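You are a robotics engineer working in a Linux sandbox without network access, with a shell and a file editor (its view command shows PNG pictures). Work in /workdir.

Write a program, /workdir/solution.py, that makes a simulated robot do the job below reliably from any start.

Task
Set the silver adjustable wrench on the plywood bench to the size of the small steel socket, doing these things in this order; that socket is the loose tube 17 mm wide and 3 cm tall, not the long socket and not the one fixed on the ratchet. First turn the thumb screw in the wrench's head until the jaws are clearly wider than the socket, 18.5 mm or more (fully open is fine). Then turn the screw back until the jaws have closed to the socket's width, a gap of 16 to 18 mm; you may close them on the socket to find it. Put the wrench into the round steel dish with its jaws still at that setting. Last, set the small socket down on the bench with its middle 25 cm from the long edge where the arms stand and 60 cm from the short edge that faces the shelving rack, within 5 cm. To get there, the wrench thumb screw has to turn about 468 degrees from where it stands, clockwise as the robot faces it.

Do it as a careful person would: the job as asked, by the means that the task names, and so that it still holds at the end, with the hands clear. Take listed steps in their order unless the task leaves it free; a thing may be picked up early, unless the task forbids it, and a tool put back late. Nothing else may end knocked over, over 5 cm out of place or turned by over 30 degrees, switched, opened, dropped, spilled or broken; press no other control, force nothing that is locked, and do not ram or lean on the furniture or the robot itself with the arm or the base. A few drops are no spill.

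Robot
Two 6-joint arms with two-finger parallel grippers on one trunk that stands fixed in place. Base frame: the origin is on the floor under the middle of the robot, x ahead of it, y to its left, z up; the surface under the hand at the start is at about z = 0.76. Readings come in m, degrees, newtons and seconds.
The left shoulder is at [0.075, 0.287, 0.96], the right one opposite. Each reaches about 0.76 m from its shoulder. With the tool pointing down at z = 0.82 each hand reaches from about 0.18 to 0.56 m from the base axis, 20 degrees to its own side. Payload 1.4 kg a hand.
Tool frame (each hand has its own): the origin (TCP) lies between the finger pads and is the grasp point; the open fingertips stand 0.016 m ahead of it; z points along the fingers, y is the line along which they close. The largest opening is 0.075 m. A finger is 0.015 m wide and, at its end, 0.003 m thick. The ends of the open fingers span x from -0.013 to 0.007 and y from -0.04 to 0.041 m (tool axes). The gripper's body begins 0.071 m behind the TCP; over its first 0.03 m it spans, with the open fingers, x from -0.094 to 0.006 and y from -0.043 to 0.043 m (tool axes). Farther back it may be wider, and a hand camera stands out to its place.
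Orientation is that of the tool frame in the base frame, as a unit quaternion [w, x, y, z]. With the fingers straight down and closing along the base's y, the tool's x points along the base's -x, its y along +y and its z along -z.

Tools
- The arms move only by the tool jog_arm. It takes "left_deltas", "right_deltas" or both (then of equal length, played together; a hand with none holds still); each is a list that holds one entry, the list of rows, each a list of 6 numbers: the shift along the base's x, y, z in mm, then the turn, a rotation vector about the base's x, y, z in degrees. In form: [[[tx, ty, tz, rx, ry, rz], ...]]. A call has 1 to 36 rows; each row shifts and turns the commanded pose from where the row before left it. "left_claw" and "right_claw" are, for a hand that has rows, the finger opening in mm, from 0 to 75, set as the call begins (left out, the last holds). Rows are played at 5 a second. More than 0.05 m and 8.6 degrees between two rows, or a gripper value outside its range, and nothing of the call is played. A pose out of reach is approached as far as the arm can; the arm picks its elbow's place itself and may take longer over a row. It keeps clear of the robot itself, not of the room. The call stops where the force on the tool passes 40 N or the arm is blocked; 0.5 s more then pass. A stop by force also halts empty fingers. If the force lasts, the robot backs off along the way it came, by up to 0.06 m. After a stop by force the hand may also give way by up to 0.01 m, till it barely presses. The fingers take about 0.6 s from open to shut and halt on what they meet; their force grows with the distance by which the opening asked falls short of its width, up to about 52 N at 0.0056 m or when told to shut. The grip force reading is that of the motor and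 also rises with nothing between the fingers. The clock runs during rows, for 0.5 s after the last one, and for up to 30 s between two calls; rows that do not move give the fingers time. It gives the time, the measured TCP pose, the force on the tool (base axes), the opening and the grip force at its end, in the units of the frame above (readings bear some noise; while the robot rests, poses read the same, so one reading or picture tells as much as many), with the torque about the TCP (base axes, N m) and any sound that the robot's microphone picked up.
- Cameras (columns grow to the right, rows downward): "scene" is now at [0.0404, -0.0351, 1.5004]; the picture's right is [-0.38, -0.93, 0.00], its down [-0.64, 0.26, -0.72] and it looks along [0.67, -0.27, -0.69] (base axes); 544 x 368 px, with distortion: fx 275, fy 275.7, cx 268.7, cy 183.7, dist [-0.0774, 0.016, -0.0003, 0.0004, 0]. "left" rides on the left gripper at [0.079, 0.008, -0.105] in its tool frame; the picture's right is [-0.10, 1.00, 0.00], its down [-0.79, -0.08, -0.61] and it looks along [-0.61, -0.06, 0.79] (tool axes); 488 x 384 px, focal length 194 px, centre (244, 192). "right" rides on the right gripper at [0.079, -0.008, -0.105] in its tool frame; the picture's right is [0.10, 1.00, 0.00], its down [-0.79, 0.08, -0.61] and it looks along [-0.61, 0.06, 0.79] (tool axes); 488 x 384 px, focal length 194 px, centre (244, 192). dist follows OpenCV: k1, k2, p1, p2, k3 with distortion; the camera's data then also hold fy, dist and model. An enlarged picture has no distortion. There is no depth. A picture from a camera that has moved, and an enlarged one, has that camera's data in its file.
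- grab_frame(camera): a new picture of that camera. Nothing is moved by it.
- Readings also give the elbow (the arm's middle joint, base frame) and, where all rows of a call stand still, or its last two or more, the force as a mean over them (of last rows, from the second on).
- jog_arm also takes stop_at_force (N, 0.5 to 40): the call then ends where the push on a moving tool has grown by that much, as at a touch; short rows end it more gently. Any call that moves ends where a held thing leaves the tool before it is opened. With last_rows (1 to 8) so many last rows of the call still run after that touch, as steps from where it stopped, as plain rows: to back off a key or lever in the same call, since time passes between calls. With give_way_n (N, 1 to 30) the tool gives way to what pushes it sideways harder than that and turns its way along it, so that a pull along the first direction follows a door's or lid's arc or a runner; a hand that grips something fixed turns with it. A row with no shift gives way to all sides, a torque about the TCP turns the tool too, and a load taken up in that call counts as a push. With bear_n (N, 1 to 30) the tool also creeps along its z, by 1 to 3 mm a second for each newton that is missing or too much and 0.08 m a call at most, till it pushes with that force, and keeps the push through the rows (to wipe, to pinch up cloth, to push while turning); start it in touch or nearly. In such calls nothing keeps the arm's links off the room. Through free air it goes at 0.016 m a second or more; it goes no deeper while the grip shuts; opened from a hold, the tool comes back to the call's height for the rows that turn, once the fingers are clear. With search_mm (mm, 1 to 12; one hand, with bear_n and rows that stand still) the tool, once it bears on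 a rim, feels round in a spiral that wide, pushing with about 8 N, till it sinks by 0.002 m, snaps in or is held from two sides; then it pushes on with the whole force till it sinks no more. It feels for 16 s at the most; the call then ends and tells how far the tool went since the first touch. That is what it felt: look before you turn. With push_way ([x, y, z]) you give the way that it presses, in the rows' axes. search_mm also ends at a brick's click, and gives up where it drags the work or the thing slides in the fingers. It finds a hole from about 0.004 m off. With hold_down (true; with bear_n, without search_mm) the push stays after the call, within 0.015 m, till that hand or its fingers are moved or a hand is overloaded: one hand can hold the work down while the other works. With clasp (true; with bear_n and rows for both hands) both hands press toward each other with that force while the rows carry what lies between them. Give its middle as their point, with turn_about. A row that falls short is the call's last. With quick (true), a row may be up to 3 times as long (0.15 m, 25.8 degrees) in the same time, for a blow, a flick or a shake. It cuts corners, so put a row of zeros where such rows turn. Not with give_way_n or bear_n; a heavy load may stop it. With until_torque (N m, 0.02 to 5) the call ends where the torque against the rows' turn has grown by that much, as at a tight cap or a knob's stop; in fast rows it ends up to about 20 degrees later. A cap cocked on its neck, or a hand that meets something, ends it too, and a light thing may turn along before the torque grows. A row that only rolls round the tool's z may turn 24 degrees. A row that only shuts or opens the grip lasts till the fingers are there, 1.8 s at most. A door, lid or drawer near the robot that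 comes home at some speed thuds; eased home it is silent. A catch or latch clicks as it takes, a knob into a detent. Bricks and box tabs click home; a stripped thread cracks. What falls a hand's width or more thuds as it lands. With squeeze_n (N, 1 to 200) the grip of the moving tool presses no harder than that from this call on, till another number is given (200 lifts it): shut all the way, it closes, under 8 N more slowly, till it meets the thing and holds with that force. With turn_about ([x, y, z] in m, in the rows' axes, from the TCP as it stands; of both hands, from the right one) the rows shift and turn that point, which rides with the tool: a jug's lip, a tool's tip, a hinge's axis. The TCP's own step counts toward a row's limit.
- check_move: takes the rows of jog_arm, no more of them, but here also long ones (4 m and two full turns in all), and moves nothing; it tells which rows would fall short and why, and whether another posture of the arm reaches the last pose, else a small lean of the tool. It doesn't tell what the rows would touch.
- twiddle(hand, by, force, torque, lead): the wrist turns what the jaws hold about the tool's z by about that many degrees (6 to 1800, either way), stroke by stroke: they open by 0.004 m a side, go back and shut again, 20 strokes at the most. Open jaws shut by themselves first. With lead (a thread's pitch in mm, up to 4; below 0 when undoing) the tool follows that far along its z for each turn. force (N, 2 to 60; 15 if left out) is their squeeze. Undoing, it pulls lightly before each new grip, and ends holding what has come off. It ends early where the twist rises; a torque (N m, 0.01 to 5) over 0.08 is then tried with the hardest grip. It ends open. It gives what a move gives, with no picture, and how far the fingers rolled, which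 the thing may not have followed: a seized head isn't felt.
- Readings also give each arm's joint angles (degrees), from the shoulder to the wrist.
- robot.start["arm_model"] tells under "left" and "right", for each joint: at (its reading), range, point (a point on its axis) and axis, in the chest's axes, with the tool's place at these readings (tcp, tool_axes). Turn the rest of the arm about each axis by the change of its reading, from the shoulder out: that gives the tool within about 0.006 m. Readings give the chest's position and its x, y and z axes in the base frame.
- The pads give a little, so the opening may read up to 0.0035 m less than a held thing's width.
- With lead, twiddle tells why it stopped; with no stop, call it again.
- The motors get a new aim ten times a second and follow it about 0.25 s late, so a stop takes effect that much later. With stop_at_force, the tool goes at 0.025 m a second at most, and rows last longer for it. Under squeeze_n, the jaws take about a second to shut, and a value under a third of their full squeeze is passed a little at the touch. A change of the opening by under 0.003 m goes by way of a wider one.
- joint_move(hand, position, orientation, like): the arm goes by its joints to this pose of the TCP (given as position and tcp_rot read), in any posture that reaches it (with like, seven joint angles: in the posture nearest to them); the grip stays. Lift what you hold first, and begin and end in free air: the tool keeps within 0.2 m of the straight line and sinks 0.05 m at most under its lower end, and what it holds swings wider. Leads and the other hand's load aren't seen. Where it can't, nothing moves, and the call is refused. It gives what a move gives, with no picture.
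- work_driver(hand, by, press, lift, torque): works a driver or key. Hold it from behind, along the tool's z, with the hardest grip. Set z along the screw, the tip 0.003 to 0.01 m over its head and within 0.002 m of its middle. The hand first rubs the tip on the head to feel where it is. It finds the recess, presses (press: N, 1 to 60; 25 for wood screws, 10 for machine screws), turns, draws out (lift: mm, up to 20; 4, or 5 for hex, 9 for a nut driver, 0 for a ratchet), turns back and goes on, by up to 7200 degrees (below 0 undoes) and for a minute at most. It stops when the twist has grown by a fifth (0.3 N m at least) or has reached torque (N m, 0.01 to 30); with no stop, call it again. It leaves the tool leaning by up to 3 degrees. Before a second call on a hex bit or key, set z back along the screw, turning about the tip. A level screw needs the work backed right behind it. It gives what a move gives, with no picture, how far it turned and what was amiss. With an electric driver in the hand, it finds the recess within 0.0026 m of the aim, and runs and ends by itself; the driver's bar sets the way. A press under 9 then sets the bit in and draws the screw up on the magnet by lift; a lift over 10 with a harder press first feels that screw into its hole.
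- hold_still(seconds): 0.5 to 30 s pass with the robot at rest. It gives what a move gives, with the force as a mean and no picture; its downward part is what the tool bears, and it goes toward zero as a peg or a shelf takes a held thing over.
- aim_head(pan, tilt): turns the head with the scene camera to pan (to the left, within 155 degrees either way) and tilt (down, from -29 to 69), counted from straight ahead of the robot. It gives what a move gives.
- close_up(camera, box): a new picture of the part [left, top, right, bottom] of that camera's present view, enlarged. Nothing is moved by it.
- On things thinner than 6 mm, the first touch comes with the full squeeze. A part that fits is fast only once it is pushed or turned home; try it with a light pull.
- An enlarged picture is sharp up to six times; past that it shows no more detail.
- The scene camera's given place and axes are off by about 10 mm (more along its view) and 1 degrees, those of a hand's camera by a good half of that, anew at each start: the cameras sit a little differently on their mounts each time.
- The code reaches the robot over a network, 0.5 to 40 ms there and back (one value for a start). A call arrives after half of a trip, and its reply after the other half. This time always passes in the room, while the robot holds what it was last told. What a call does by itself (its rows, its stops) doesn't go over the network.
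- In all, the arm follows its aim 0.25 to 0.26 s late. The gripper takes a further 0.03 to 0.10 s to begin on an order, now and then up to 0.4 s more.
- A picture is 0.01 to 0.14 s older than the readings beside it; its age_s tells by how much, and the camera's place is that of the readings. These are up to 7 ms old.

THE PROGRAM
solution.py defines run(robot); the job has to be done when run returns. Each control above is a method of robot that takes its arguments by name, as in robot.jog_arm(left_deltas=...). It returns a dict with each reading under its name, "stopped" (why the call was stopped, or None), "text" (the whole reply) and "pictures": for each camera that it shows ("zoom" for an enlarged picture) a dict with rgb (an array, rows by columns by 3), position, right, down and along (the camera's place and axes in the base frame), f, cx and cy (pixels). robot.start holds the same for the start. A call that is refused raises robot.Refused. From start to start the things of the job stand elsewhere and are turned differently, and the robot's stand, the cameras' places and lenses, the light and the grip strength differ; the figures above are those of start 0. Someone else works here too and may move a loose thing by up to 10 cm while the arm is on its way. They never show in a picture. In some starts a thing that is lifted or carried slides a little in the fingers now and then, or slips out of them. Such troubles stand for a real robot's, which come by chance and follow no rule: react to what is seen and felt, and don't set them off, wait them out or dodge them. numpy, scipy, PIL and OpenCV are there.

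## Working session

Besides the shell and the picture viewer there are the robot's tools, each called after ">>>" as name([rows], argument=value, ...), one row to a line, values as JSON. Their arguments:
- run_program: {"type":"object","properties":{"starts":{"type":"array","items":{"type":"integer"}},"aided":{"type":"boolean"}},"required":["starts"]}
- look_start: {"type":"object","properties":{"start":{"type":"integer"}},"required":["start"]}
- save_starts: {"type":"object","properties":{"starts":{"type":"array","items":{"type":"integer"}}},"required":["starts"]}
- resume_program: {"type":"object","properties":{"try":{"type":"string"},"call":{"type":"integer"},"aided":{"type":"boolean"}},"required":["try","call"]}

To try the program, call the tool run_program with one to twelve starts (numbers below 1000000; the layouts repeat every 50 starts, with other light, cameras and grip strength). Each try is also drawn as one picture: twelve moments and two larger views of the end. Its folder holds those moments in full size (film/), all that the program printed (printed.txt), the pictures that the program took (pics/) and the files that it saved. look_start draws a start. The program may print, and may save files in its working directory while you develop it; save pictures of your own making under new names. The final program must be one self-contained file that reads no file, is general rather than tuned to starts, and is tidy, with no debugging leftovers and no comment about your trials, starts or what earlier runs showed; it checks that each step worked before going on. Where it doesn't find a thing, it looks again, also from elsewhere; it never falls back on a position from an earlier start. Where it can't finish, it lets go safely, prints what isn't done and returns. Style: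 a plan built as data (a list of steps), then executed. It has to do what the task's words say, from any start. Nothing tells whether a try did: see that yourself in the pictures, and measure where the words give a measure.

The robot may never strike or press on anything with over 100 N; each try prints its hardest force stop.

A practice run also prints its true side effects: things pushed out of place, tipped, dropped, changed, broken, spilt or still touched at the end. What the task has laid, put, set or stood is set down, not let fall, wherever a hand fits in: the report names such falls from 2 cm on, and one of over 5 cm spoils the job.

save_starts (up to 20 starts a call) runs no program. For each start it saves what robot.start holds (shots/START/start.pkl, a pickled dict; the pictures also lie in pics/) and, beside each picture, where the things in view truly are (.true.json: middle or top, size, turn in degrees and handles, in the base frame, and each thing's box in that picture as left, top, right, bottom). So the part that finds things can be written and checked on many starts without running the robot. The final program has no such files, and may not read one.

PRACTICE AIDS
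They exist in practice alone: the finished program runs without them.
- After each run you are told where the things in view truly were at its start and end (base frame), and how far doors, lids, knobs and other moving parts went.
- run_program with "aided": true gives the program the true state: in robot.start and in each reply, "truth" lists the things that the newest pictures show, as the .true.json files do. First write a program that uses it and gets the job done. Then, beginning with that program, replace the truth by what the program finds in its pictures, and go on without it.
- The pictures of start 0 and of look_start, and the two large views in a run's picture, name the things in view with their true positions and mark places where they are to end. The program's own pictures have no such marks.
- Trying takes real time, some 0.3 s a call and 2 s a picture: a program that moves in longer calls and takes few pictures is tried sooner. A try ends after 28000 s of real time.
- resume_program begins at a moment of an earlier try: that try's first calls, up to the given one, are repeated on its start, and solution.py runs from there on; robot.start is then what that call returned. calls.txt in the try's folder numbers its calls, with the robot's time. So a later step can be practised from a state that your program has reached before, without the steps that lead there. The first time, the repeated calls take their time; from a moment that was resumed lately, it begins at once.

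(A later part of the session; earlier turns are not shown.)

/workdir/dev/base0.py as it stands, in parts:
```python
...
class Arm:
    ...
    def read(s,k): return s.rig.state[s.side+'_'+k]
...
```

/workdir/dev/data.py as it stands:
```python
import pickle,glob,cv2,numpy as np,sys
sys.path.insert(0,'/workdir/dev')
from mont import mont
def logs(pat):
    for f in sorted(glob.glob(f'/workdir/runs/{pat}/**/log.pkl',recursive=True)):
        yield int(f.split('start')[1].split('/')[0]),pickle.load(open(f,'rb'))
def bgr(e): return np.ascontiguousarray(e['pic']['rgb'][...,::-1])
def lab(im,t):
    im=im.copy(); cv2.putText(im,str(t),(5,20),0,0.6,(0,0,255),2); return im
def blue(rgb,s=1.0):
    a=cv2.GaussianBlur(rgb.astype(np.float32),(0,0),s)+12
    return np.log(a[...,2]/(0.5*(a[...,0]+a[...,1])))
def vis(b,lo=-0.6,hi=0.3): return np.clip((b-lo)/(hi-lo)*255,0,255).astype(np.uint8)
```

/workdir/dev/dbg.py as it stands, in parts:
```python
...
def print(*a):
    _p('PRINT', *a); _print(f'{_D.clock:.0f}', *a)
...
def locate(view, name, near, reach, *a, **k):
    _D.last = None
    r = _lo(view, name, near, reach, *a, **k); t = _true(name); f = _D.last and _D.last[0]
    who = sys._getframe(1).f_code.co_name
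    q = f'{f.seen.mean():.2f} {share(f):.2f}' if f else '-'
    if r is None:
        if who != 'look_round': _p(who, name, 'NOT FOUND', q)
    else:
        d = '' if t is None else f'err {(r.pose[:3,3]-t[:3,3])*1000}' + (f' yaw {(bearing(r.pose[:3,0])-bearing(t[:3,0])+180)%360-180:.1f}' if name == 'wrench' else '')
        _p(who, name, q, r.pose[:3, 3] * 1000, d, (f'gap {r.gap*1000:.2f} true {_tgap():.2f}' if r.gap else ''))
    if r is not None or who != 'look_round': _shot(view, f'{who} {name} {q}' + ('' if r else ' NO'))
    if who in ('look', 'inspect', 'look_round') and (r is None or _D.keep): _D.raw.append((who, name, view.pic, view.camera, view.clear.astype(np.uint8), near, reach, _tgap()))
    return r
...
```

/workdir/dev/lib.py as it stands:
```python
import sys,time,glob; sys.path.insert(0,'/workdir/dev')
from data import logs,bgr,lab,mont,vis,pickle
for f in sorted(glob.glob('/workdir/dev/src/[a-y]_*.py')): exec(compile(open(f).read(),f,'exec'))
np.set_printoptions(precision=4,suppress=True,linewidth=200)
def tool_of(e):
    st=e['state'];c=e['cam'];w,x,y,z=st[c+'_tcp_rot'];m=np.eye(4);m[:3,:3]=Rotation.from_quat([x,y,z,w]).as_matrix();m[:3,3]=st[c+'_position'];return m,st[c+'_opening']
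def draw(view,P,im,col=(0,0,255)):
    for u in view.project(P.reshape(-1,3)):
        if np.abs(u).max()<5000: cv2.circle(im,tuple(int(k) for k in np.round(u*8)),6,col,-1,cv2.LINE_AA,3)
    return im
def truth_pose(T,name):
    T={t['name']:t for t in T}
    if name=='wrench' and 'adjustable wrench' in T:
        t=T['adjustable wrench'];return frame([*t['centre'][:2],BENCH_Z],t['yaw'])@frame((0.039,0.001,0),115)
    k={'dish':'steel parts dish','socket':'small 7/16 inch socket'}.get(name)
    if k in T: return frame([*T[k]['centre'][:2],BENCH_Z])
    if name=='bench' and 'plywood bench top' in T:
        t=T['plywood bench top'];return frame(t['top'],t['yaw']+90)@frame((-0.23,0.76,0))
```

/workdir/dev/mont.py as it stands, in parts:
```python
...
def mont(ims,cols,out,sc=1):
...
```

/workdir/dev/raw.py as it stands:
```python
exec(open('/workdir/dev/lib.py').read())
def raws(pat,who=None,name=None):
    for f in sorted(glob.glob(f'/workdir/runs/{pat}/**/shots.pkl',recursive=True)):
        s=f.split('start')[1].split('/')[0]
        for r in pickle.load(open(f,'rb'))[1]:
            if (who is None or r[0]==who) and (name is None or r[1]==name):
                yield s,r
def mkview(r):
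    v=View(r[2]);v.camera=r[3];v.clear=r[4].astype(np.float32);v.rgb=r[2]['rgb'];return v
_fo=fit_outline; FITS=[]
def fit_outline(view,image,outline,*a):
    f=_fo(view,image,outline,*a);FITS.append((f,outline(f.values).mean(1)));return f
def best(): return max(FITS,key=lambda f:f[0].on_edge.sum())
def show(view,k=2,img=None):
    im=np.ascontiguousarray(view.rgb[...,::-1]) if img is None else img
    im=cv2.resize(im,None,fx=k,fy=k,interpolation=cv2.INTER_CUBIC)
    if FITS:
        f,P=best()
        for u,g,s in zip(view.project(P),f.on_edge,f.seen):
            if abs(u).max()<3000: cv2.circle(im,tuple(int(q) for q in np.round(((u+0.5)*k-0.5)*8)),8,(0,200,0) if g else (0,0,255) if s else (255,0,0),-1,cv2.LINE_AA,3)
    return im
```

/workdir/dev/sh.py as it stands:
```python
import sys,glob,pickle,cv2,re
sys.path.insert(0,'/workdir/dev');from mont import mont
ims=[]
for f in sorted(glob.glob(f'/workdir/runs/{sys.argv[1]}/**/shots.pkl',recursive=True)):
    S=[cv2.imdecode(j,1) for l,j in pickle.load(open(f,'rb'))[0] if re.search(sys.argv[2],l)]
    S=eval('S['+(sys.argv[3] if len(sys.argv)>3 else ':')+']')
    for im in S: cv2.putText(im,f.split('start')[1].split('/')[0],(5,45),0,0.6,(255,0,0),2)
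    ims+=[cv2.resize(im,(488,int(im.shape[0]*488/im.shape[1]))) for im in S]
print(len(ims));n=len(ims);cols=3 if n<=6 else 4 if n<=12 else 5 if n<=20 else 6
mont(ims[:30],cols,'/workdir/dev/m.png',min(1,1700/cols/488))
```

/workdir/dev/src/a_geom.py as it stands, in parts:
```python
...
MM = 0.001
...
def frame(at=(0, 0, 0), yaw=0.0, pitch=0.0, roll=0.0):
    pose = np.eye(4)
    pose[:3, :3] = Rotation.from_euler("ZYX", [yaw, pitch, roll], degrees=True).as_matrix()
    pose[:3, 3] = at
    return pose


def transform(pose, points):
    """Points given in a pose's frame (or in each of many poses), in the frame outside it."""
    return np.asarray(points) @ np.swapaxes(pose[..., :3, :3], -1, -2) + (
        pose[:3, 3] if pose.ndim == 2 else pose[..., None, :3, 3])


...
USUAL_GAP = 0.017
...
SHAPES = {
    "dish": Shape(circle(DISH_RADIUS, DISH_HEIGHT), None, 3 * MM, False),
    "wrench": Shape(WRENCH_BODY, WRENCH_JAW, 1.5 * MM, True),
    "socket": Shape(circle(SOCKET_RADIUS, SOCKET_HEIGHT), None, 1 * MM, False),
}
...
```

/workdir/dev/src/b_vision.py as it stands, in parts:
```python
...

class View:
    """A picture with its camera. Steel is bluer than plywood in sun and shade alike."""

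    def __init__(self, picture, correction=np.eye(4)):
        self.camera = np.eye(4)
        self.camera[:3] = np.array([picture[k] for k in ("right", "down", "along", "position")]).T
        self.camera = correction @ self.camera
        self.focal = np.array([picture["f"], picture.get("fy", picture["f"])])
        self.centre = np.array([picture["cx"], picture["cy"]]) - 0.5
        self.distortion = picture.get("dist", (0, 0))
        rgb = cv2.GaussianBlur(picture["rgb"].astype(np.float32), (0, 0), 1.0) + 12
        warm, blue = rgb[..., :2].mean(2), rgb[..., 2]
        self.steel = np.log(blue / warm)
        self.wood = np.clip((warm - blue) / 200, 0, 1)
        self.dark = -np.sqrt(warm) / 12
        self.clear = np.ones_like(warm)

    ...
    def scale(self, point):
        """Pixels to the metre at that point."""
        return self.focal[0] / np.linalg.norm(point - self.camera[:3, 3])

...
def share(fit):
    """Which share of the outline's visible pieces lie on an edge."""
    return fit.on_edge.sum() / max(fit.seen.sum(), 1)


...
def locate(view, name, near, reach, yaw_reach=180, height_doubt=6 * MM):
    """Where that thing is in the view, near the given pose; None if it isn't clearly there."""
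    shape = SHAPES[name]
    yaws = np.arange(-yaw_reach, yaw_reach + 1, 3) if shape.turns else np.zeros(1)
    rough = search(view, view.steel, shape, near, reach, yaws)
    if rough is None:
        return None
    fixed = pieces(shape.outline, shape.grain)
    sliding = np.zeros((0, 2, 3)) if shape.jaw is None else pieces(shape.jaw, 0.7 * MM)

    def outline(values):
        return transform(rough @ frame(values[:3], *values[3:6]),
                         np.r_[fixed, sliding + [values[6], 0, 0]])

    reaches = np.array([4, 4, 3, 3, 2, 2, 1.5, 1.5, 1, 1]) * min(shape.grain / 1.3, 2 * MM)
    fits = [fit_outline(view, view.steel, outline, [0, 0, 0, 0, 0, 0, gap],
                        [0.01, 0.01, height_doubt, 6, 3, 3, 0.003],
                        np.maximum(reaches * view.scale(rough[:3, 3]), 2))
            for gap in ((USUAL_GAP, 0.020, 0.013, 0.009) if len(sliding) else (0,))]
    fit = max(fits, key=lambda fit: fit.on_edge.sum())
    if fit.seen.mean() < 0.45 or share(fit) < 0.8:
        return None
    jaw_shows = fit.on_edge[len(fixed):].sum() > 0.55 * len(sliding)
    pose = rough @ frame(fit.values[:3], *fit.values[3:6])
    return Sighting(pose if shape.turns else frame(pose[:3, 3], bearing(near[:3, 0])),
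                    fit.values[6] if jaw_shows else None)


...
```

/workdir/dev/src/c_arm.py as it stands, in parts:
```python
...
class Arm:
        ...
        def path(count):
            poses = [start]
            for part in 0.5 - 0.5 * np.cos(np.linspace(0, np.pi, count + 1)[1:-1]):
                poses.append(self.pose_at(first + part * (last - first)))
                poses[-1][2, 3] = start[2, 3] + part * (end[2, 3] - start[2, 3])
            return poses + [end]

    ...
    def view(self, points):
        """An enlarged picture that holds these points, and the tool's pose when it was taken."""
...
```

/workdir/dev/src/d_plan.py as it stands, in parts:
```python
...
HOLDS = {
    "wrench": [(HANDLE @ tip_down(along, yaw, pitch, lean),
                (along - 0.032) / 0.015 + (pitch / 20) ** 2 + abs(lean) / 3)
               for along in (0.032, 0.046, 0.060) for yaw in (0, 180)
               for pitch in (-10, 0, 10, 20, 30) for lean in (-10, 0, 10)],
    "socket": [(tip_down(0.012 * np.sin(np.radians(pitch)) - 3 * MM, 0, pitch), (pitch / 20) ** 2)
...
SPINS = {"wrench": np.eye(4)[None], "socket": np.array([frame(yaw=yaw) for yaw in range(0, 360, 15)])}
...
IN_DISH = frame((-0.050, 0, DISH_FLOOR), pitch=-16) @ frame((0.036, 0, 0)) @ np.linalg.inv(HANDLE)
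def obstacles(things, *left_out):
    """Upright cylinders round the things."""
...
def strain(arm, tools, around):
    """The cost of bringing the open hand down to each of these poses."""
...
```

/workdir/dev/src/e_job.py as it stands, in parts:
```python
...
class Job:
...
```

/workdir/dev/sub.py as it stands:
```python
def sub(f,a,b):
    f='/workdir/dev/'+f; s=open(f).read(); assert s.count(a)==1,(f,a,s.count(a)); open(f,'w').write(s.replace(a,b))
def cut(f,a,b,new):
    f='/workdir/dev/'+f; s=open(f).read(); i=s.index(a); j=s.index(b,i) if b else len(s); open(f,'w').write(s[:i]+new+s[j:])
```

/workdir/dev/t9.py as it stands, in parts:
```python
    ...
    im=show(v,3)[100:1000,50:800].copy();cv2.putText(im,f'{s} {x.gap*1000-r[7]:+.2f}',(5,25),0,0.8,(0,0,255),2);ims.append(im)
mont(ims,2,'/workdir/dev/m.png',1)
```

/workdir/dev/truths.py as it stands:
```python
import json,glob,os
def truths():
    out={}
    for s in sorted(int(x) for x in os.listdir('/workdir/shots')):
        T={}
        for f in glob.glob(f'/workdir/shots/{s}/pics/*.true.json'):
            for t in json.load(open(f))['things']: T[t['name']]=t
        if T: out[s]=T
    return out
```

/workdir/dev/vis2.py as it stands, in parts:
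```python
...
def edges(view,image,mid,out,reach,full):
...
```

```bash
cd /workdir; cat > /tmp/e.py <<'EOF'
import sys; sys.path.insert(0,'/workdir/dev')
from sub import sub,cut
B='src/b_vision.py'
cut(B,'        rgb = cv2.GaussianBlur(picture','        self.clear = np.ones','''        rgb = picture["rgb"].astype(np.float32) + 12
        warm, blue = rgb[..., :2].mean(2), rgb[..., 2]
        self.steel = smoothed(np.log(blue / warm))
        self.wood = np.clip(smoothed(warm - blue) / 200, 0, 1)
        self.dark = -np.sqrt(smoothed(warm)) / 12
''')
sub(B,'class View:','''def smoothed(image):
    return cv2.GaussianBlur(image, (0, 0), 1.0)


class View:''')
cut(B,'    def outline(values):\n        return transform(rough @','    fit = max(fits, key=lambda fit: fit.on_edge.sum())\n    if fit.seen.mean() < 0.45','''    edges = np.r_[fixed, sliding]
    slides = np.outer(np.arange(len(edges)) >= len(fixed), [1, 0, 0])[:, None]
    outward = np.cross(edges[:, 1] - edges[:, 0], [0, 0, 1])[:, None]
    outward /= np.linalg.norm(outward, axis=2, keepdims=True)

    def outline(values):
        """Rounded edges look wider or narrower with the light, so the outline may swell."""
        *shift, yaw, pitch, roll, gap, swell = values
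        return transform(rough @ frame(shift, yaw, pitch, roll), edges + gap * slides + swell * outward)

    reaches = np.array([4, 4, 3, 3, 2, 2, 1.5, 1.5, 1, 1]) * min(shape.grain / 1.3, 2 * MM)
    fits = [fit_outline(view, view.steel, outline, [0, 0, 0, 0, 0, 0, gap, 0],
                        [0.01, 0.01, height_doubt, 6, 3, 3, 0.003, 0.3 * MM],
                        np.maximum(reaches * view.scale(rough[:3, 3]), 2))
            for gap in ((USUAL_GAP, 0.020, 0.013, 0.009) if len(sliding) else (0,))]
''')
EOF
python3 /tmp/e.py; cat > dev/t10.py <<'EOF'
exec(open('/workdir/dev/raw.py').read())
from collections import defaultdict
from multiprocessing import Pool
cv2.setNumThreads(1)
R=[(s,r) for s,r in raws(sys.argv[1]) if r[0]=='look']+[(s,r) for s,r in raws(sys.argv[1],'inspect')][::6]
def job(i):
    s,r=R[i];v=mkview(r);FITS.clear();x=locate(v,r[1],r[5],r[6],15)
    if not FITS: return s,r[0],r[1],False,0,np.nan,np.nan,np.nan
    f=best()[0];return s,r[0],r[1],x is not None,share(f),f.values[2]*1000,f.values[6]*1000-r[7],f.values[7]*1000
with Pool() as p: out=p.map(job,range(len(R)))
D=defaultdict(list)
for o in out: D[o[1],o[2]].append(o)
for k,a in D.items():
    x=np.array([o[4:] for o in a]);print(k,len(a),'miss',[(o[0],round(o[4],2)) for o in a if not o[3]]);print('  share',np.sort(x[:,0])[:8].round(2),'dz',np.percentile(x[:,1],[0,10,50,90,100]).round(1),'gap',np.percentile(x[:,2],[0,10,50,90,100]).round(2),'swell',np.percentile(x[:,3],[0,10,50,90,100]).round(2))
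EOF
time python3 dev/t10.py '016*'
```

```text
('look', 'wrench') 111 miss []
  share [0.82 0.85 0.89 0.89 0.89 0.89 0.89 0.9 ] dz [-11.2  -3.    1.9   8.8  10.4] gap [-0.67 -0.43 -0.26  0.27  0.61] swell [-0.81 -0.64 -0.18  0.09  0.24]
('look', 'socket') 18 miss [('159', np.float64(0.79))]
  share [0.79 0.81 0.81 0.88 0.9  0.9  0.9  0.92] dz [-6.  -5.2 -1.4  0.8  3.7] gap [-17.47 -17.37 -16.85 -16.44 -16.35] swell [-0.31 -0.28 -0.07  0.04  0.23]
('inspect', 'wrench') 61 miss []
  share [0.97 0.98 0.98 0.98 0.98 0.98 0.99 0.99] dz [-1.2 -0.3  1.   2.6  3.8] gap [-0.44 -0.31 -0.14  0.27  0.6 ] swell [-0.26 -0.23 -0.1  -0.01  0.04]
real	0m11.739s
user	0m20.504s
sys	0m0.495s
```

```bash
cd /workdir; cat > dev/t11.py <<'EOF'
exec(open('/workdir/dev/raw.py').read())
ims=[]
for s,r in list(raws(sys.argv[1],sys.argv[2],sys.argv[3]))[eval(sys.argv[4]) if len(sys.argv)>4 else slice(None)]:
    v=mkview(r);FITS.clear();x=locate(v,r[1],r[5],r[6],15)
    im=np.ascontiguousarray(v.rgb[...,::-1]).copy();im[v.clear<0.5]=im[v.clear<0.5]//2+np.array([60,0,0],np.uint8)
    im=show(v,1,im);f=best()[0] if FITS else None
    cv2.putText(im,f'{s} '+(f'{f.seen.mean():.2f} {share(f):.2f}' if f else '')+('' if x else ' NO'),(5,25),0,0.8,(0,0,255),2);ims.append(im)
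n=len(ims);print(n);cols=3 if n<=6 else 4 if n<=12 else 5 if n<=20 else 6
mont(ims[:30],cols,'/workdir/dev/m.png',min(1,1800/cols/488))
EOF
python3 dev/t11.py '016*' look socket; cp dev/m.png dev/m2.png;  python3 dev/t11.py '016*' look_round dish 'slice(0,None,2)'
```

```text
18
18
```

View /workdir/dev/m2.png

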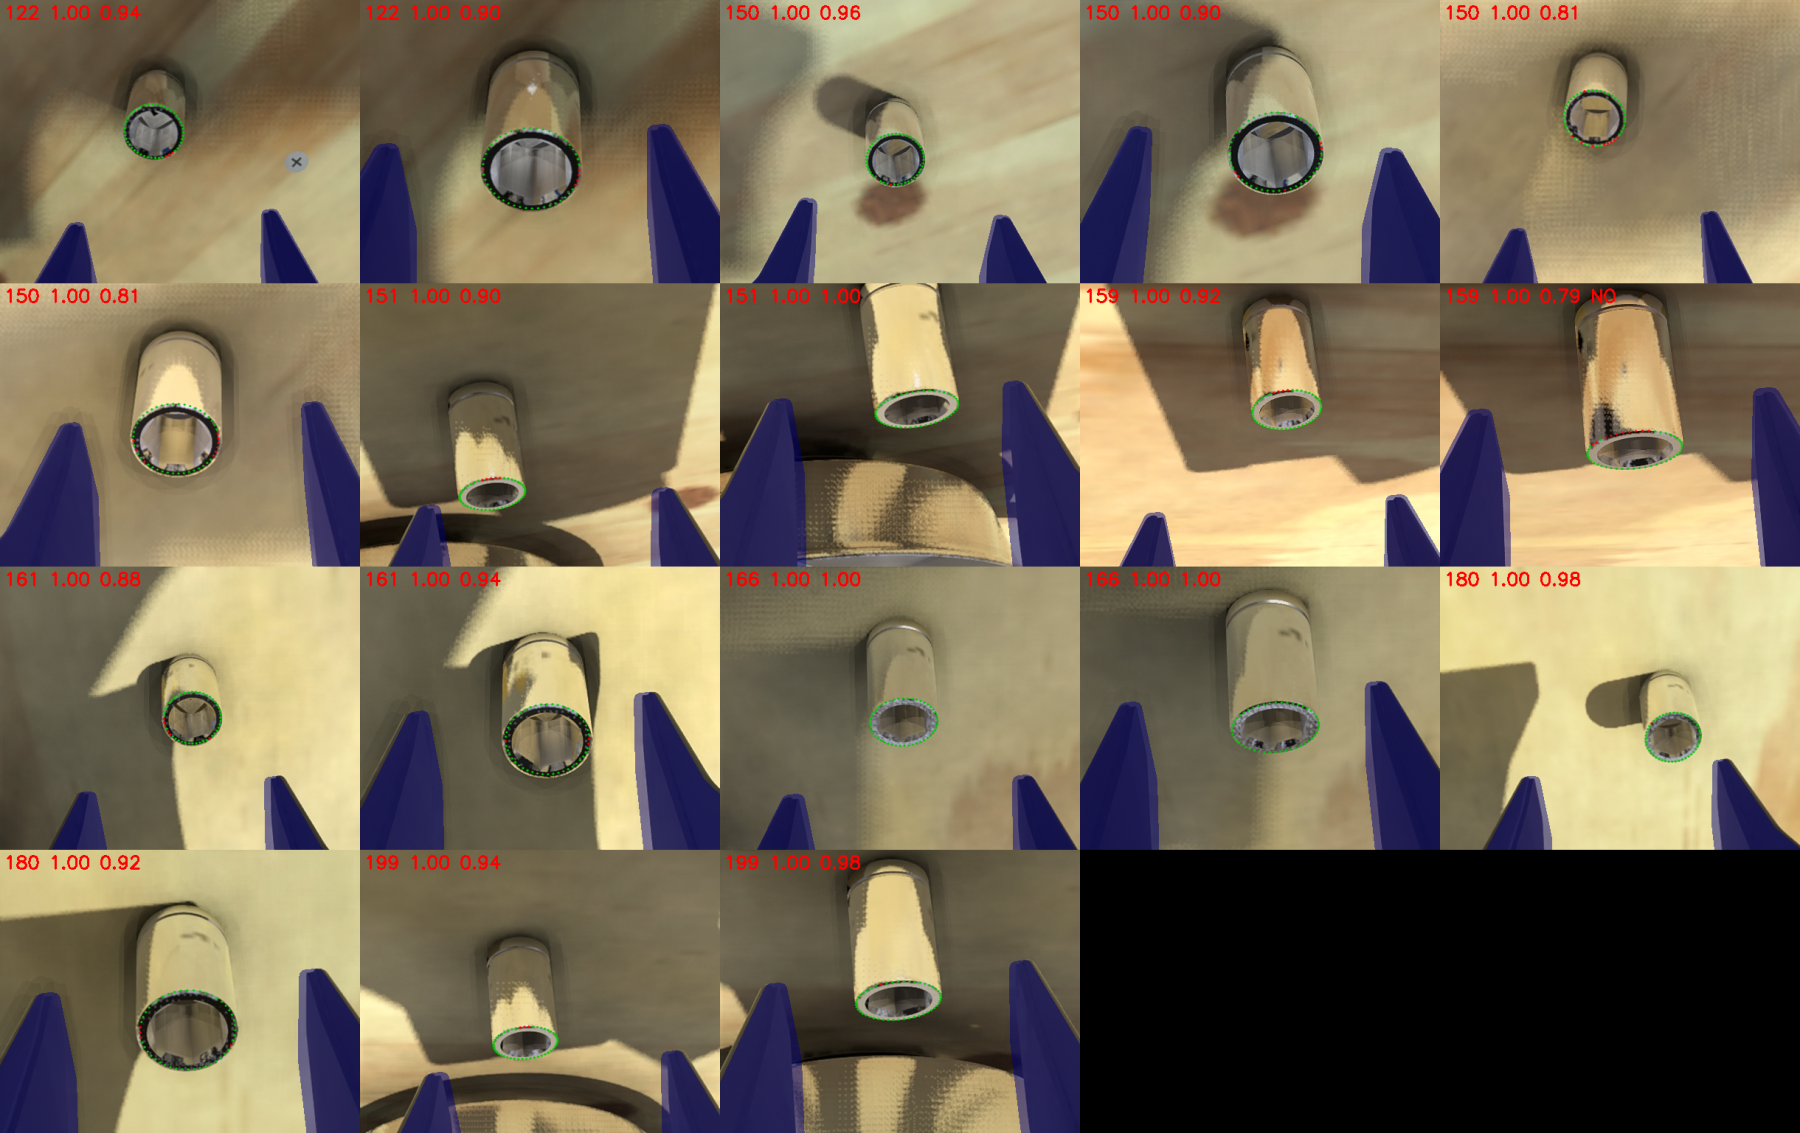

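View /workdir/dev/m.png

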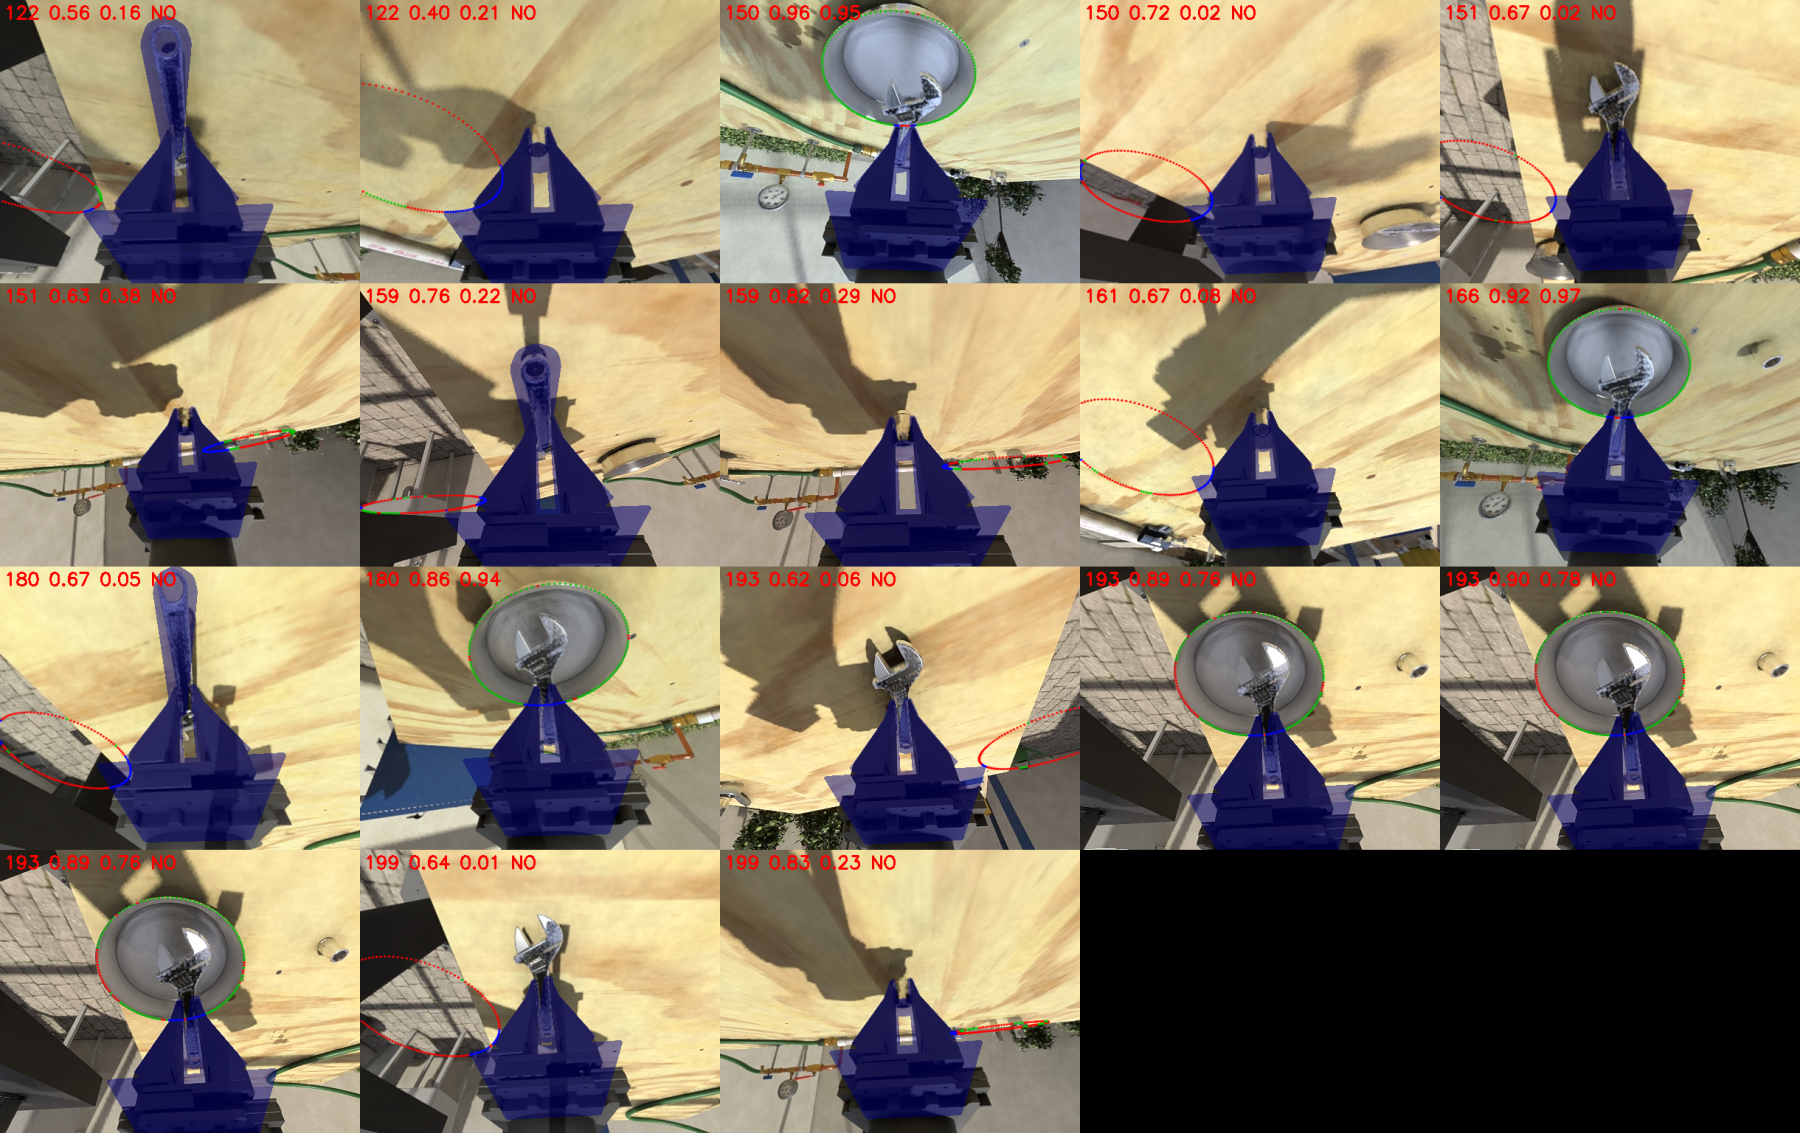

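```bash
cd /workdir; head -30 runs/016_start155/log.txt | cut -c1-200; echo; grep -n -B8 "out of the" runs/016_start150/log.txt runs/016_start159/log.txt -h | cut -c1-200
```

```text
   2.5 #2 fingers to 0.06 0.0603 at [306.8 136.2 994.7] aim [-0.1 -0.2  0. ]
   2.5 #3 fingers left True [-0.3 -0.3  3.2]
   5.3 #5 fingers to 0.06 0.06 at [ 294.4 -156.3  993.4] aim [-0.1  0.   0. ]
   5.3 #6 fingers right True [ 4.4 -6.4  8.1]
  15.8 #13 scan dish 1.00 0.99 [ 466.1 -180.8  760.7] err [15.1  9.2  0.7] 
  15.8 #13 scan wrench 1.00 0.89 [649.4   3.1 760.4] err [14.4 10.9  0.4] yaw 1.6 gap 16.31 true 15.65
  15.8 #13 scan socket 1.00 1.00 [524.3 -11.9 759.9] err [14.3  9.1 -0.1] 
  15.8 #13 PRINT Setback while trying to open the jaws: neither arm has a way to move the wrench
  15.8 #14 scan dish 1.00 1.00 [ 466.1 -180.9  760.7] err [15.1  9.1  0.7] 
  15.8 #15 scan wrench 1.00 0.96 [649.6   3.1 760.4] err [14.6 10.9  0.4] yaw 1.3 gap 16.42 true 15.65
  15.8 #15 scan socket 1.00 0.98 [524.4 -11.3 759.9] err [14.4  9.7 -0.1] 
  15.8 #15 PRINT Setback while trying to open the jaws: neither arm has a way to move the wrench
  15.8 #16 scan dish 1.00 1.00 [ 466.1 -180.9  760.7] err [15.1  9.1  0.7] 
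  15.8 #17 scan wrench 1.00 0.96 [649.7   3.2 760.4] err [14.6 10.9  0.4] yaw 1.4 gap 16.40 true 15.65
  15.8 #17 scan socket 1.00 0.96 [524.4 -11.2 759.9] err [14.4  9.8 -0.1] 
  15.8 #17 PRINT Setback while trying to open the jaws: neither arm has a way to move the wrench
  15.8 #18 scan dish 1.00 1.00 [ 466.1 -180.9  760.7] err [15.1  9.1  0.7] 
  15.8 #19 scan wrench 1.00 0.96 [649.6   3.2 760.4] err [14.6 11.   0.4] yaw 1.5 gap 16.37 true 15.65
  15.8 #19 scan socket 1.00 1.00 [524.4 -11.3 759.9] err [14.4  9.7 -0.1] 
  15.8 #19 PRINT Setback while trying to open the jaws: neither arm has a way to move the wrench
  15.8 #20 scan dish 1.00 1.00 [ 466.1 -180.9  760.7] err [15.1  9.1  0.7] 
  15.8 #21 scan wrench 1.00 0.96 [649.6   3.2 760.5] err [14.6 11.   0.5] yaw 1.4 gap 16.29 true 15.65
  15.8 #21 scan socket 1.00 0.98 [524.4 -11.3 759.9] err [14.4  9.7 -0.1] 
  15.8 #21 PRINT Setback while trying to open the jaws: neither arm has a way to move the wrench
  15.8 #22 scan dish 1.00 1.00 [ 466.1 -180.9  760.7] err [15.1  9.1  0.7] 
  15.8 #23 scan wrench 1.00 0.96 [649.7   3.2 760.5] err [14.7 11.   0.5] yaw 1.4 gap 16.31 true 15.65
  15.8 #23 scan socket 1.00 1.00 [524.4 -11.2 759.9] err [14.4  9.8 -0.1] 
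  15.8 #23 PRINT Setback while trying to open the jaws: neither arm has a way to move the wrench
  15.8 #23 PRINT Not done: open the jaws; close the jaws to the socket's width; put the wrench into the dish; set the socket down at its place; take the hands away
  15.8 #23 end {'adjustable wrench': {'centre': [0.622, 0.029, 0.765], 'tilt': 1, 'foot_top_z': [0.757, 0.772]}, 'steel parts dish': {'centre': [0.451, -0.19, 0.781], 'tilt': 0, 'foot_top_z': [0.76, 0

2-   2.5 #3 fingers left True [ 2.3 -6.3 -7.4]
3-   5.3 #5 fingers to 0.06 0.0599 at [ 291.1 -163.6  993.7] aim [-0.1  0.2  0. ]
4-   5.3 #6 fingers right True [-2.8 -3.3  0. ]
5-  16.1 #13 scan dish 0.48 1.00 [ 604.4 -210.6  760.1] err [-29.6  -2.6   0.1] 
6-  16.1 #13 scan wrench 1.00 0.98 [528.  -27.1 760.4] err [-23.4  -0.7   0.4] yaw 2.6 gap 15.29 true 15.65
7-  16.1 #13 scan socket 1.00 1.00 [ 454.6 -196.4  759.9] err [-24.4  -0.4  -0.1] 
8-  16.1 #13 leg wrench left [515.   23.7 777.1] p20 y-78 -> [372.7 -63.  777.1] p20 y-84 last
9-  24.3 #15 look wrench 0.81 0.92 [549.9 -27.6 759.2] err [-1.6 -1.1 -0.8] yaw 2.1 
10:  24.3 #15 PRINT Setback while trying to open the jaws: the place is out of the left arm's reach
--
3-   5.2 #5 fingers to 0.06 0.06 at [ 298.7 -146.6  993.5] aim [0. 0. 0.]
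4-   5.2 #6 fingers right True [ 6.6 -4.5  8. ]
5-  15.3 #13 scan dish 0.55 0.96 [ 620.5 -218.4  760.1] err [-11.5   8.6   0.1] 
6-  15.3 #13 scan wrench 1.00 1.00 [580.   26.4 760.5] err [-10.3   9.2   0.5] yaw 2.2 gap 16.01 true 15.65
7-  15.3 #13 scan socket 1.00 1.00 [ 373.8 -156.6  760. ] err [-9.2  8.4 -0. ] 
8-  15.3 #13 leg wrench left [569.5  63.7 779.2] p20 y-85 -> [399.8 -16.5 779.2] p20 y-83 last
9-  23.8 #15 look wrench 1.00 0.93 [587.4  26.5 753.8] err [-3.   9.2 -6.2] yaw 2.9 gap 15.59 true 15.65
10-  26.5 #18 look wrench 0.99 0.90 [592.2  22.5 752. ] err [ 1.8  5.2 -8. ] yaw 3.5 gap 16.11 true 15.65
11:  26.5 #18 PRINT Setback while trying to open the jaws: the place is out of the left arm's reach
```

```bash
cd /workdir; sed -n 10,62p runs/016_start122/log.txt | cut -c1-170
```

```text
  25.6 #18 look wrench 1.00 0.96 [483.2  48.7 758. ] err [-0.  -3.4 -2. ] yaw 0.1 gap 15.77 true 15.65
  30.2 #24 touch 18.1>22.4 14.1>18.1 10.1>17.8 6.1>17.5 [0.7, -1.6, 4.7]
  31.9 #25 fingers to 0.0 0.0144 at [459.7  73.2 777.6] aim [ -2.5   0.2 -11.5]
  31.9 #25 leg wrench left [455.5  72.9 776.8] p10 y-43 -> [377.1  10.  776.8] p10 y-74 last
  41.9 #36 touch 31.4>30.4 27.4>28.1 23.4>25.1 19.4>22.2 15.4>18.8 11.4>18.7 7.4>18.5 [-0.8, 0.6, 4.9]
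  44.0 #37 fingers to 0.04 0.0402 at [374.2   8.1 779.5] aim [  3.8  -1.2 -12.1]
  53.4 #41 scan dish 1.00 1.00 [ 456.  -188.5  761.9] err [-2.  -2.5  1.9] 
  53.4 #42 scan wrench 1.00 1.00 [390.2 -21.5 760.6] err [ 0.5 -2.3  0.6] yaw 1.4 gap 15.14 true 15.65
  53.4 #42 scan socket 1.00 1.00 [ 332.8 -121.6  760. ] err [-1.2 -2.6  0. ] 
  59.9 #44 look wrench 1.00 1.00 [389.9 -11.2 760.3] err [0.1 8.1 0.3] yaw 3.8 gap 15.57 true 15.65
  61.5 #46 look wrench 1.00 1.00 [390.4 -11.2 758.9] err [ 0.6  8.  -1.1] yaw 3.8 gap 15.67 true 15.65
  66.2 #52 touch 29.2>35.9 25.2>34.1 21.2>28.9 17.2>27.2 13.2>27.1 [5.0, 5.1, 4.2]
  66.2 #53 inspect wrench 0.61 0.99 [391.4 -13.1 758.6] err [ 1.6  6.1 -1.4] yaw 3.5 gap 15.60 true 15.64
  66.2 #53 feel right [ 1.5 -0.1 -2.4]
  68.3 #55 inspect wrench 0.60 0.98 [389.6 -14.2 761.4] err [-0.1  5.   1.4] yaw 3.4 gap 15.69 true 15.64
  73.8 #60   stroke -1 p13 hover [2.3 1.6 5.5] 1 land [ 3.8 -0.1 -0.3] Fz 3.4 y [3.4 6.9 6.4] turn [ 0. 23. 55. 55.]
  75.7 #62 inspect wrench 0.58 0.97 [389.6 -14.4 762. ] err [-1.1  5.8  2. ] yaw 3.8 gap 16.17 true 16.17
  77.5 #64 inspect wrench 0.60 0.97 [389.7 -14.3 761.7] err [-1.   5.9  1.7] yaw 3.7 gap 16.20 true 16.17
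  79.2 #66 inspect wrench 0.58 0.97 [389.4 -14.1 761.9] err [-1.3  6.1  1.9] yaw 3.8 gap 16.11 true 16.17
  81.1 #68 inspect wrench 0.59 0.98 [389.7 -14.2 761.7] err [-1.   6.   1.7] yaw 3.8 gap 16.12 true 16.17
  87.5 #75   stroke -1 p8 hover [0.2 1.  5.1] 4 land [ 2.5 -0.1  2.7] Fz 1.6 y [5.6 4.9] turn [0. 0. 0.]
  89.2 #77 inspect wrench 0.59 0.97 [389.6 -14.3 761.8] err [-1.1  5.9  1.8] yaw 3.8 gap 16.11 true 16.17
  94.1 #82   stroke -1 p8 hover [0.4 1.  2.2] 2 land [2.  0.5 0.1] Fz 2.3 y [4.6 4. ] turn [-0. 12. 12.]
  95.9 #84 inspect wrench 0.59 0.96 [389.7 -14.4 761.5] err [-1.   5.8  1.5] yaw 3.7 gap 16.28 true 16.28
  97.6 #86 inspect wrench 0.57 0.98 [389.6 -14.2 761.9] err [-1.1  6.   1.9] yaw 3.7 gap 16.25 true 16.29
  99.4 #88 inspect wrench 0.60 0.97 [389.7 -14.6 761.5] err [-1.   5.6  1.5] yaw 3.7 gap 16.32 true 16.29
 100.9 #90 inspect wrench 0.55 0.99 [390.  -13.9 761.3] err [-0.7  6.4  1.3] yaw 3.7 gap 16.23 true 16.31
 102.7 #92 inspect wrench 0.61 0.97 [390.5 -15.  761.2] err [-0.2  5.2  1.2] yaw 3.6 gap 16.36 true 16.31
 104.4 #94 inspect wrench 0.57 0.98 [390.8 -15.  761.5] err [0.1 5.2 1.5] yaw 3.6 gap 16.32 true 16.33
 104.4 #94 PRINT Setback while trying to open the jaws: the fingertip does not get over the screw
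 112.0 #97 scan dish 1.00 1.00 [ 455.7 -178.3  761.9] err [-2.3  7.7  1.9] 
 112.0 #98 scan wrench 1.00 0.96 [390.2 -11.9 760.7] err [-0.5  8.3  0.7] yaw 1.5 gap 15.95 true 16.33
 112.0 #98 scan socket 1.00 1.00 [ 332.5 -111.2  760. ] err [-1.5  7.8  0. ] 
 118.9 #100 look wrench 1.00 1.00 [389.4 -12.5 762.2] err [-1.3  7.7  2.2] yaw 4.0 gap 16.27 true 16.33
 120.4 #102 look wrench 0.97 1.00 [389.7 -13.3 761.9] err [-1.   6.9  1.9] yaw 3.9 gap 16.31 true 16.33
 125.7 #109 touch 34.4>39.6 30.4>36.8 26.4>32.8 22.4>30.0 18.4>27.3 14.4>27.1 [1.2, 0.8, 3.7]
 125.7 #110 inspect wrench 0.61 0.97 [391.  -15.3 760.7] err [0.3 4.9 0.7] yaw 3.7 gap 16.26 true 16.32
 125.7 #110 feel right [ 0.2 -0.  -0.3]
 127.7 #112 inspect wrench 0.60 0.98 [390.3 -16.2 760.8] err [-0.4  4.1  0.8] yaw 3.5 gap 16.33 true 16.32
 129.4 #114 inspect wrench 0.56 0.97 [391.1 -15.8 761.6] err [0.4 4.4 1.6] yaw 3.4 gap 16.25 true 16.34
 131.3 #116 inspect wrench 0.60 0.98 [390.8 -16.3 761.5] err [0.1 3.9 1.5] yaw 3.4 gap 16.37 true 16.35
 133.0 #118 inspect wrench 0.58 0.97 [390.7 -15.6 761.7] err [-0.1  4.6  1.7] yaw 3.5 gap 16.34 true 16.35
 134.9 #120 inspect wrench 0.59 0.98 [390.8 -15.8 761.7] err [0.1 4.4 1.7] yaw 3.5 gap 16.33 true 16.35
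 141.5 #126   stroke -1 p13 hover [ 2.1 -0.7  5.3] 1 land [ 3.6  0.4 -0.5] Fz 5.2 y [2.1 3.  6.5 4.7] turn [-0.  2. 10. 27. 27.]
 143.4 #128 inspect wrench 0.58 0.98 [390.5 -15.5 762. ] err [-0.9  5.5  2. ] yaw 3.1 gap 16.64 true 16.61
 145.2 #130 inspect wrench 0.59 0.98 [390.7 -15.7 761.7] err [-0.7  5.3  1.7] yaw 3.1 gap 16.58 true 16.62
 146.9 #132 inspect wrench 0.59 0.98 [390.7 -15.7 761.5] err [-0.6  5.3  1.5] yaw 3.1 gap 16.61 true 16.62
 148.6 #134 inspect wrench 0.57 0.97 [390.6 -15.  761.3] err [-0.7  6.   1.3] yaw 3.0 gap 16.56 true 16.63
 150.4 #136 inspect wrench 0.60 0.97 [390.5 -15.7 761.6] err [-0.9  5.3  1.6] yaw 3.2 gap 16.59 true 16.63
 152.1 #138 inspect wrench 0.57 0.98 [390.9 -15.9 761.2] err [-0.5  5.1  1.2] yaw 3.0 gap 16.59 true 16.62
 152.1 #138 PRINT Setback while trying to open the jaws: the fingertip does not get over the screw
 159.7 #141 scan dish 1.00 1.00 [ 454.9 -178.8  762. ] err [-3.1  7.2  2. ] 
 159.7 #142 scan wrench 1.00 0.96 [390.3 -13.7 760.7] err [-1.1  7.3  0.7] yaw 1.1 gap 16.03 true 16.62
```

```bash
cd /workdir; cat > dev/an2.py <<'EOF'
import pickle,glob,sys,numpy as np
np.set_printoptions(precision=1,suppress=True,linewidth=200)
rows=[]
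for pat in sys.argv[1:]:
  for f in sorted(glob.glob(f'/workdir/runs/{pat}/rec.pkl')):
    s=int(f.split('start')[1].split('/')[0]);R=pickle.load(open(f,'rb'));t=[]
    for r in R:
        T=r['T'];turn=-r['way']*(T[-1][3]-r['a0']);land=T[r['i']][2]
        rows.append((s,r['way'],r['press']*1000,turn,land[0],land[1]*r['way'],land[2],r['hover'][2],T[r['i']][4]));t.append(turn)
    if R: print(s,R[0]['side'],len(R),np.array(t).round())
A=np.array(rows)
for w in (-1,1):
  for p in sorted(set(A[:,2])):
    a=A[(A[:,1]==w)&(A[:,2]==p)];print(w,p,len(a),f'mean {a[:,3].mean():.0f} duds {(a[:,3]<10).mean():.2f} max {a[:,3].max():.0f} in air {(a[:,6]>0.9).mean():.2f} x {a[:,4].mean():.1f}±{a[:,4].std():.1f}')
for k,n,b in ((4,'x',[-9,-2,-1,0,1,2,3,4,9]),(5,'y',[-9,-1,-0.5,0,0.5,1,1.5,9]),(6,'z',[-9,-1,-0.5,0,0.5,1,2,9])):
    print(n,' '.join(f'[{l},{h}) n{m.sum()} {A[m,3].mean():.0f} |' for l,h in zip(b,b[1:]) if (m:=(A[:,k]>=l)&(A[:,k]<h)).any()))
EOF
python3 dev/an2.py '016_*'
```

```text
122 right 22 [55.  0. 12. 27. 28. 53. 40. 38. 24. 27.  8. 31.  0. 36. 33. 29. 41. 40. 56. 46. 34. 63.]
150 right 19 [33. 37.  8. 66. 46. 47. 41. 52. 54. 30. 38. 35. 30. 57. 46. 36. 71. 22. 46.]
151 left 18 [18. 37. 37. 61. 50. 26. 47. 42. 33. 36. 51. 26. 69. 40. 25. 57. 60. 49.]
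153 right 23 [34.  0. 43. 25. 12. 30. 43. 50. 35. 42. 10. 27. 25. 45. -0. 59. 51. 17.  4. 71. 11. 46. 44.]
159 right 21 [45. 31. 42.  0. 33.  9. 32. 41. 25. 40. 36. 39. 27. 24. 52. 36. 31. 36.  5. 30. 46.]
161 left 19 [13.  3. 15. 32. 40. 21. 38. 25. 14. 33. 29. 44. 50.  0. 28. 60. 56. 80. 63.]
166 left 25 [39.  0. 52.  0. 61. 69. 51. 15. 32. 42. 64. 41. 40. 52. 10. 19. 16. 22.  7.  9. 38. 31. 34. 37. 38.]
180 left 18 [20. 34. 52. 38. 41. 30. 26. 60. 48. 41. 18. 21. 24. 45. 72. 68. 30. 38.]
193 left 20 [31. 25. 43. 42. 33. 52. 29. 34. 32. 25. 37. 47. 25. 26. 37. 52. 74. 25. 31. 69.]
199 left 20 [14. 44. 15. 43. 59. 32. 13. 47. 32. 37. 38. 41. 46. 42. 41. 51. 33. 36. 48. 45.]
-1 7.5 34 mean 22 duds 0.26 max 47 in air 0.21 x 1.2±1.1
-1 9.000000000000002 33 mean 32 duds 0.06 max 60 in air 0.12 x 1.4±1.2
-1 11.0 27 mean 40 duds 0.00 max 61 in air 0.00 x 1.9±1.3
-1 13.000000000000002 34 mean 42 duds 0.03 max 69 in air 0.00 x 2.6±1.1
1 7.5 19 mean 31 duds 0.21 max 74 in air 0.11 x 0.9±1.0
1 9.000000000000002 19 mean 38 duds 0.05 max 72 in air 0.05 x 1.5±0.9
1 11.0 25 mean 45 duds 0.04 max 80 in air 0.00 x 1.5±0.9
1 13.000000000000002 14 mean 44 duds 0.00 max 69 in air 0.00 x 2.0±0.9
x [-9,-2) n1 36 | [-2,-1) n4 37 | [-1,0) n7 34 | [0,1) n49 38 | [1,2) n69 37 | [2,3) n45 29 | [3,4) n25 41 | [4,9) n5 39 |
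y [-9,-1) n5 41 | [-1,-0.5) n38 35 | [-0.5,0) n74 39 | [0,0.5) n53 33 | [0.5,1) n24 37 | [1,1.5) n8 28 | [1.5,9) n3 28 |
z [-9,-1) n12 48 | [-1,-0.5) n71 42 | [-0.5,0) n65 38 | [0,0.5) n34 32 | [0.5,1) n10 23 | [1,2) n10 7 | [2,9) n3 2 |
```

```bash
cd /workdir; cat > dev/t12.py <<'EOF'
exec(open('/workdir/dev/lib.py').read())
from truths import truths
T=truths()
class Rb: pass
res=[]
for s,t in T.items():
    rb=Rb();rb.start=pickle.load(open(f'/workdir/shots/{s}/start.pkl','rb'))
    job=Job(rb);th={n:truth_pose(t.values(),n) for n in SHAPES}
    row=[s]
    for name in ('wrench','socket'):
        holds=np.array([h for h,c in HOLDS[name]]);m=-1
        for dx in np.arange(0,0.101,0.01):
            T2={k:frame((dx,0,0))@p for k,p in th.items()}
            if any(np.isfinite(strain(a,T2[name]@SPINS[name][:,None]@holds,obstacles(T2,name))).any() for a in job.arms): m=dx*100
            else: break
        row.append(m)
    holds=np.array([h for h,c in HOLDS['wrench']]);m=-1
    for dx in np.arange(0,0.101,0.01):
        P=np.array([frame((dx,0,0))@th['dish']@frame(yaw=y)@IN_DISH for y in range(0,360,10)])
        if any(np.isfinite(strain(a,P[:,None]@holds,[])).any() for a in job.arms): m=dx*100
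        else: break
    row.append(m)
    res.append(row+[th[n][k,3]*100 for n in ('wrench','socket','dish') for k in (0,1)])
res=np.array(res);np.set_printoptions(precision=0)
print(res[res[:,1:4].min(1)<7]);print(res[:,4:].min(0),res[:,4:].max(0))
EOF
python3 dev/t12.py
```

```text
[[  0.   6.  10.   4.  55.  -3.  48. -20.  63. -21.]
 [  3.   9.  10.   5.  49.   6.  48. -14.  62. -18.]
 [  5.   0.  10.  10.  64.  -1.  51.  -2.  45. -19.]
 [  9.   3.  10.   5.  59.   2.  38. -16.  63. -23.]
 [ 20.  10.   9.   5.  40.  13.  55.   6.  59.  -6.]
 [ 39.  10.  10.   6.  49.   2.  42.  -8.  61. -18.]
 [ 46.   4.  10.  10.  58.  -4.  31. -13.  56. -22.]
 [150.   6.  10.   4.  55.  -3.  48. -20.  63. -21.]
 [153.   9.  10.   5.  49.   6.  48. -14.  62. -18.]
 [159.   3.  10.   5.  59.   2.  38. -16.  63. -23.]]
[ 29. -12.  24. -20.  31. -33.] [64. 13. 56.  8. 63. -6.]
```

```bash
cd /workdir; python3 dev/sh.py '016_*' 'indish'; cp dev/m.png dev/m2.png; python3 dev/sh.py '016_*' 'scan dish' '-1:'
```

```text
8
11
```

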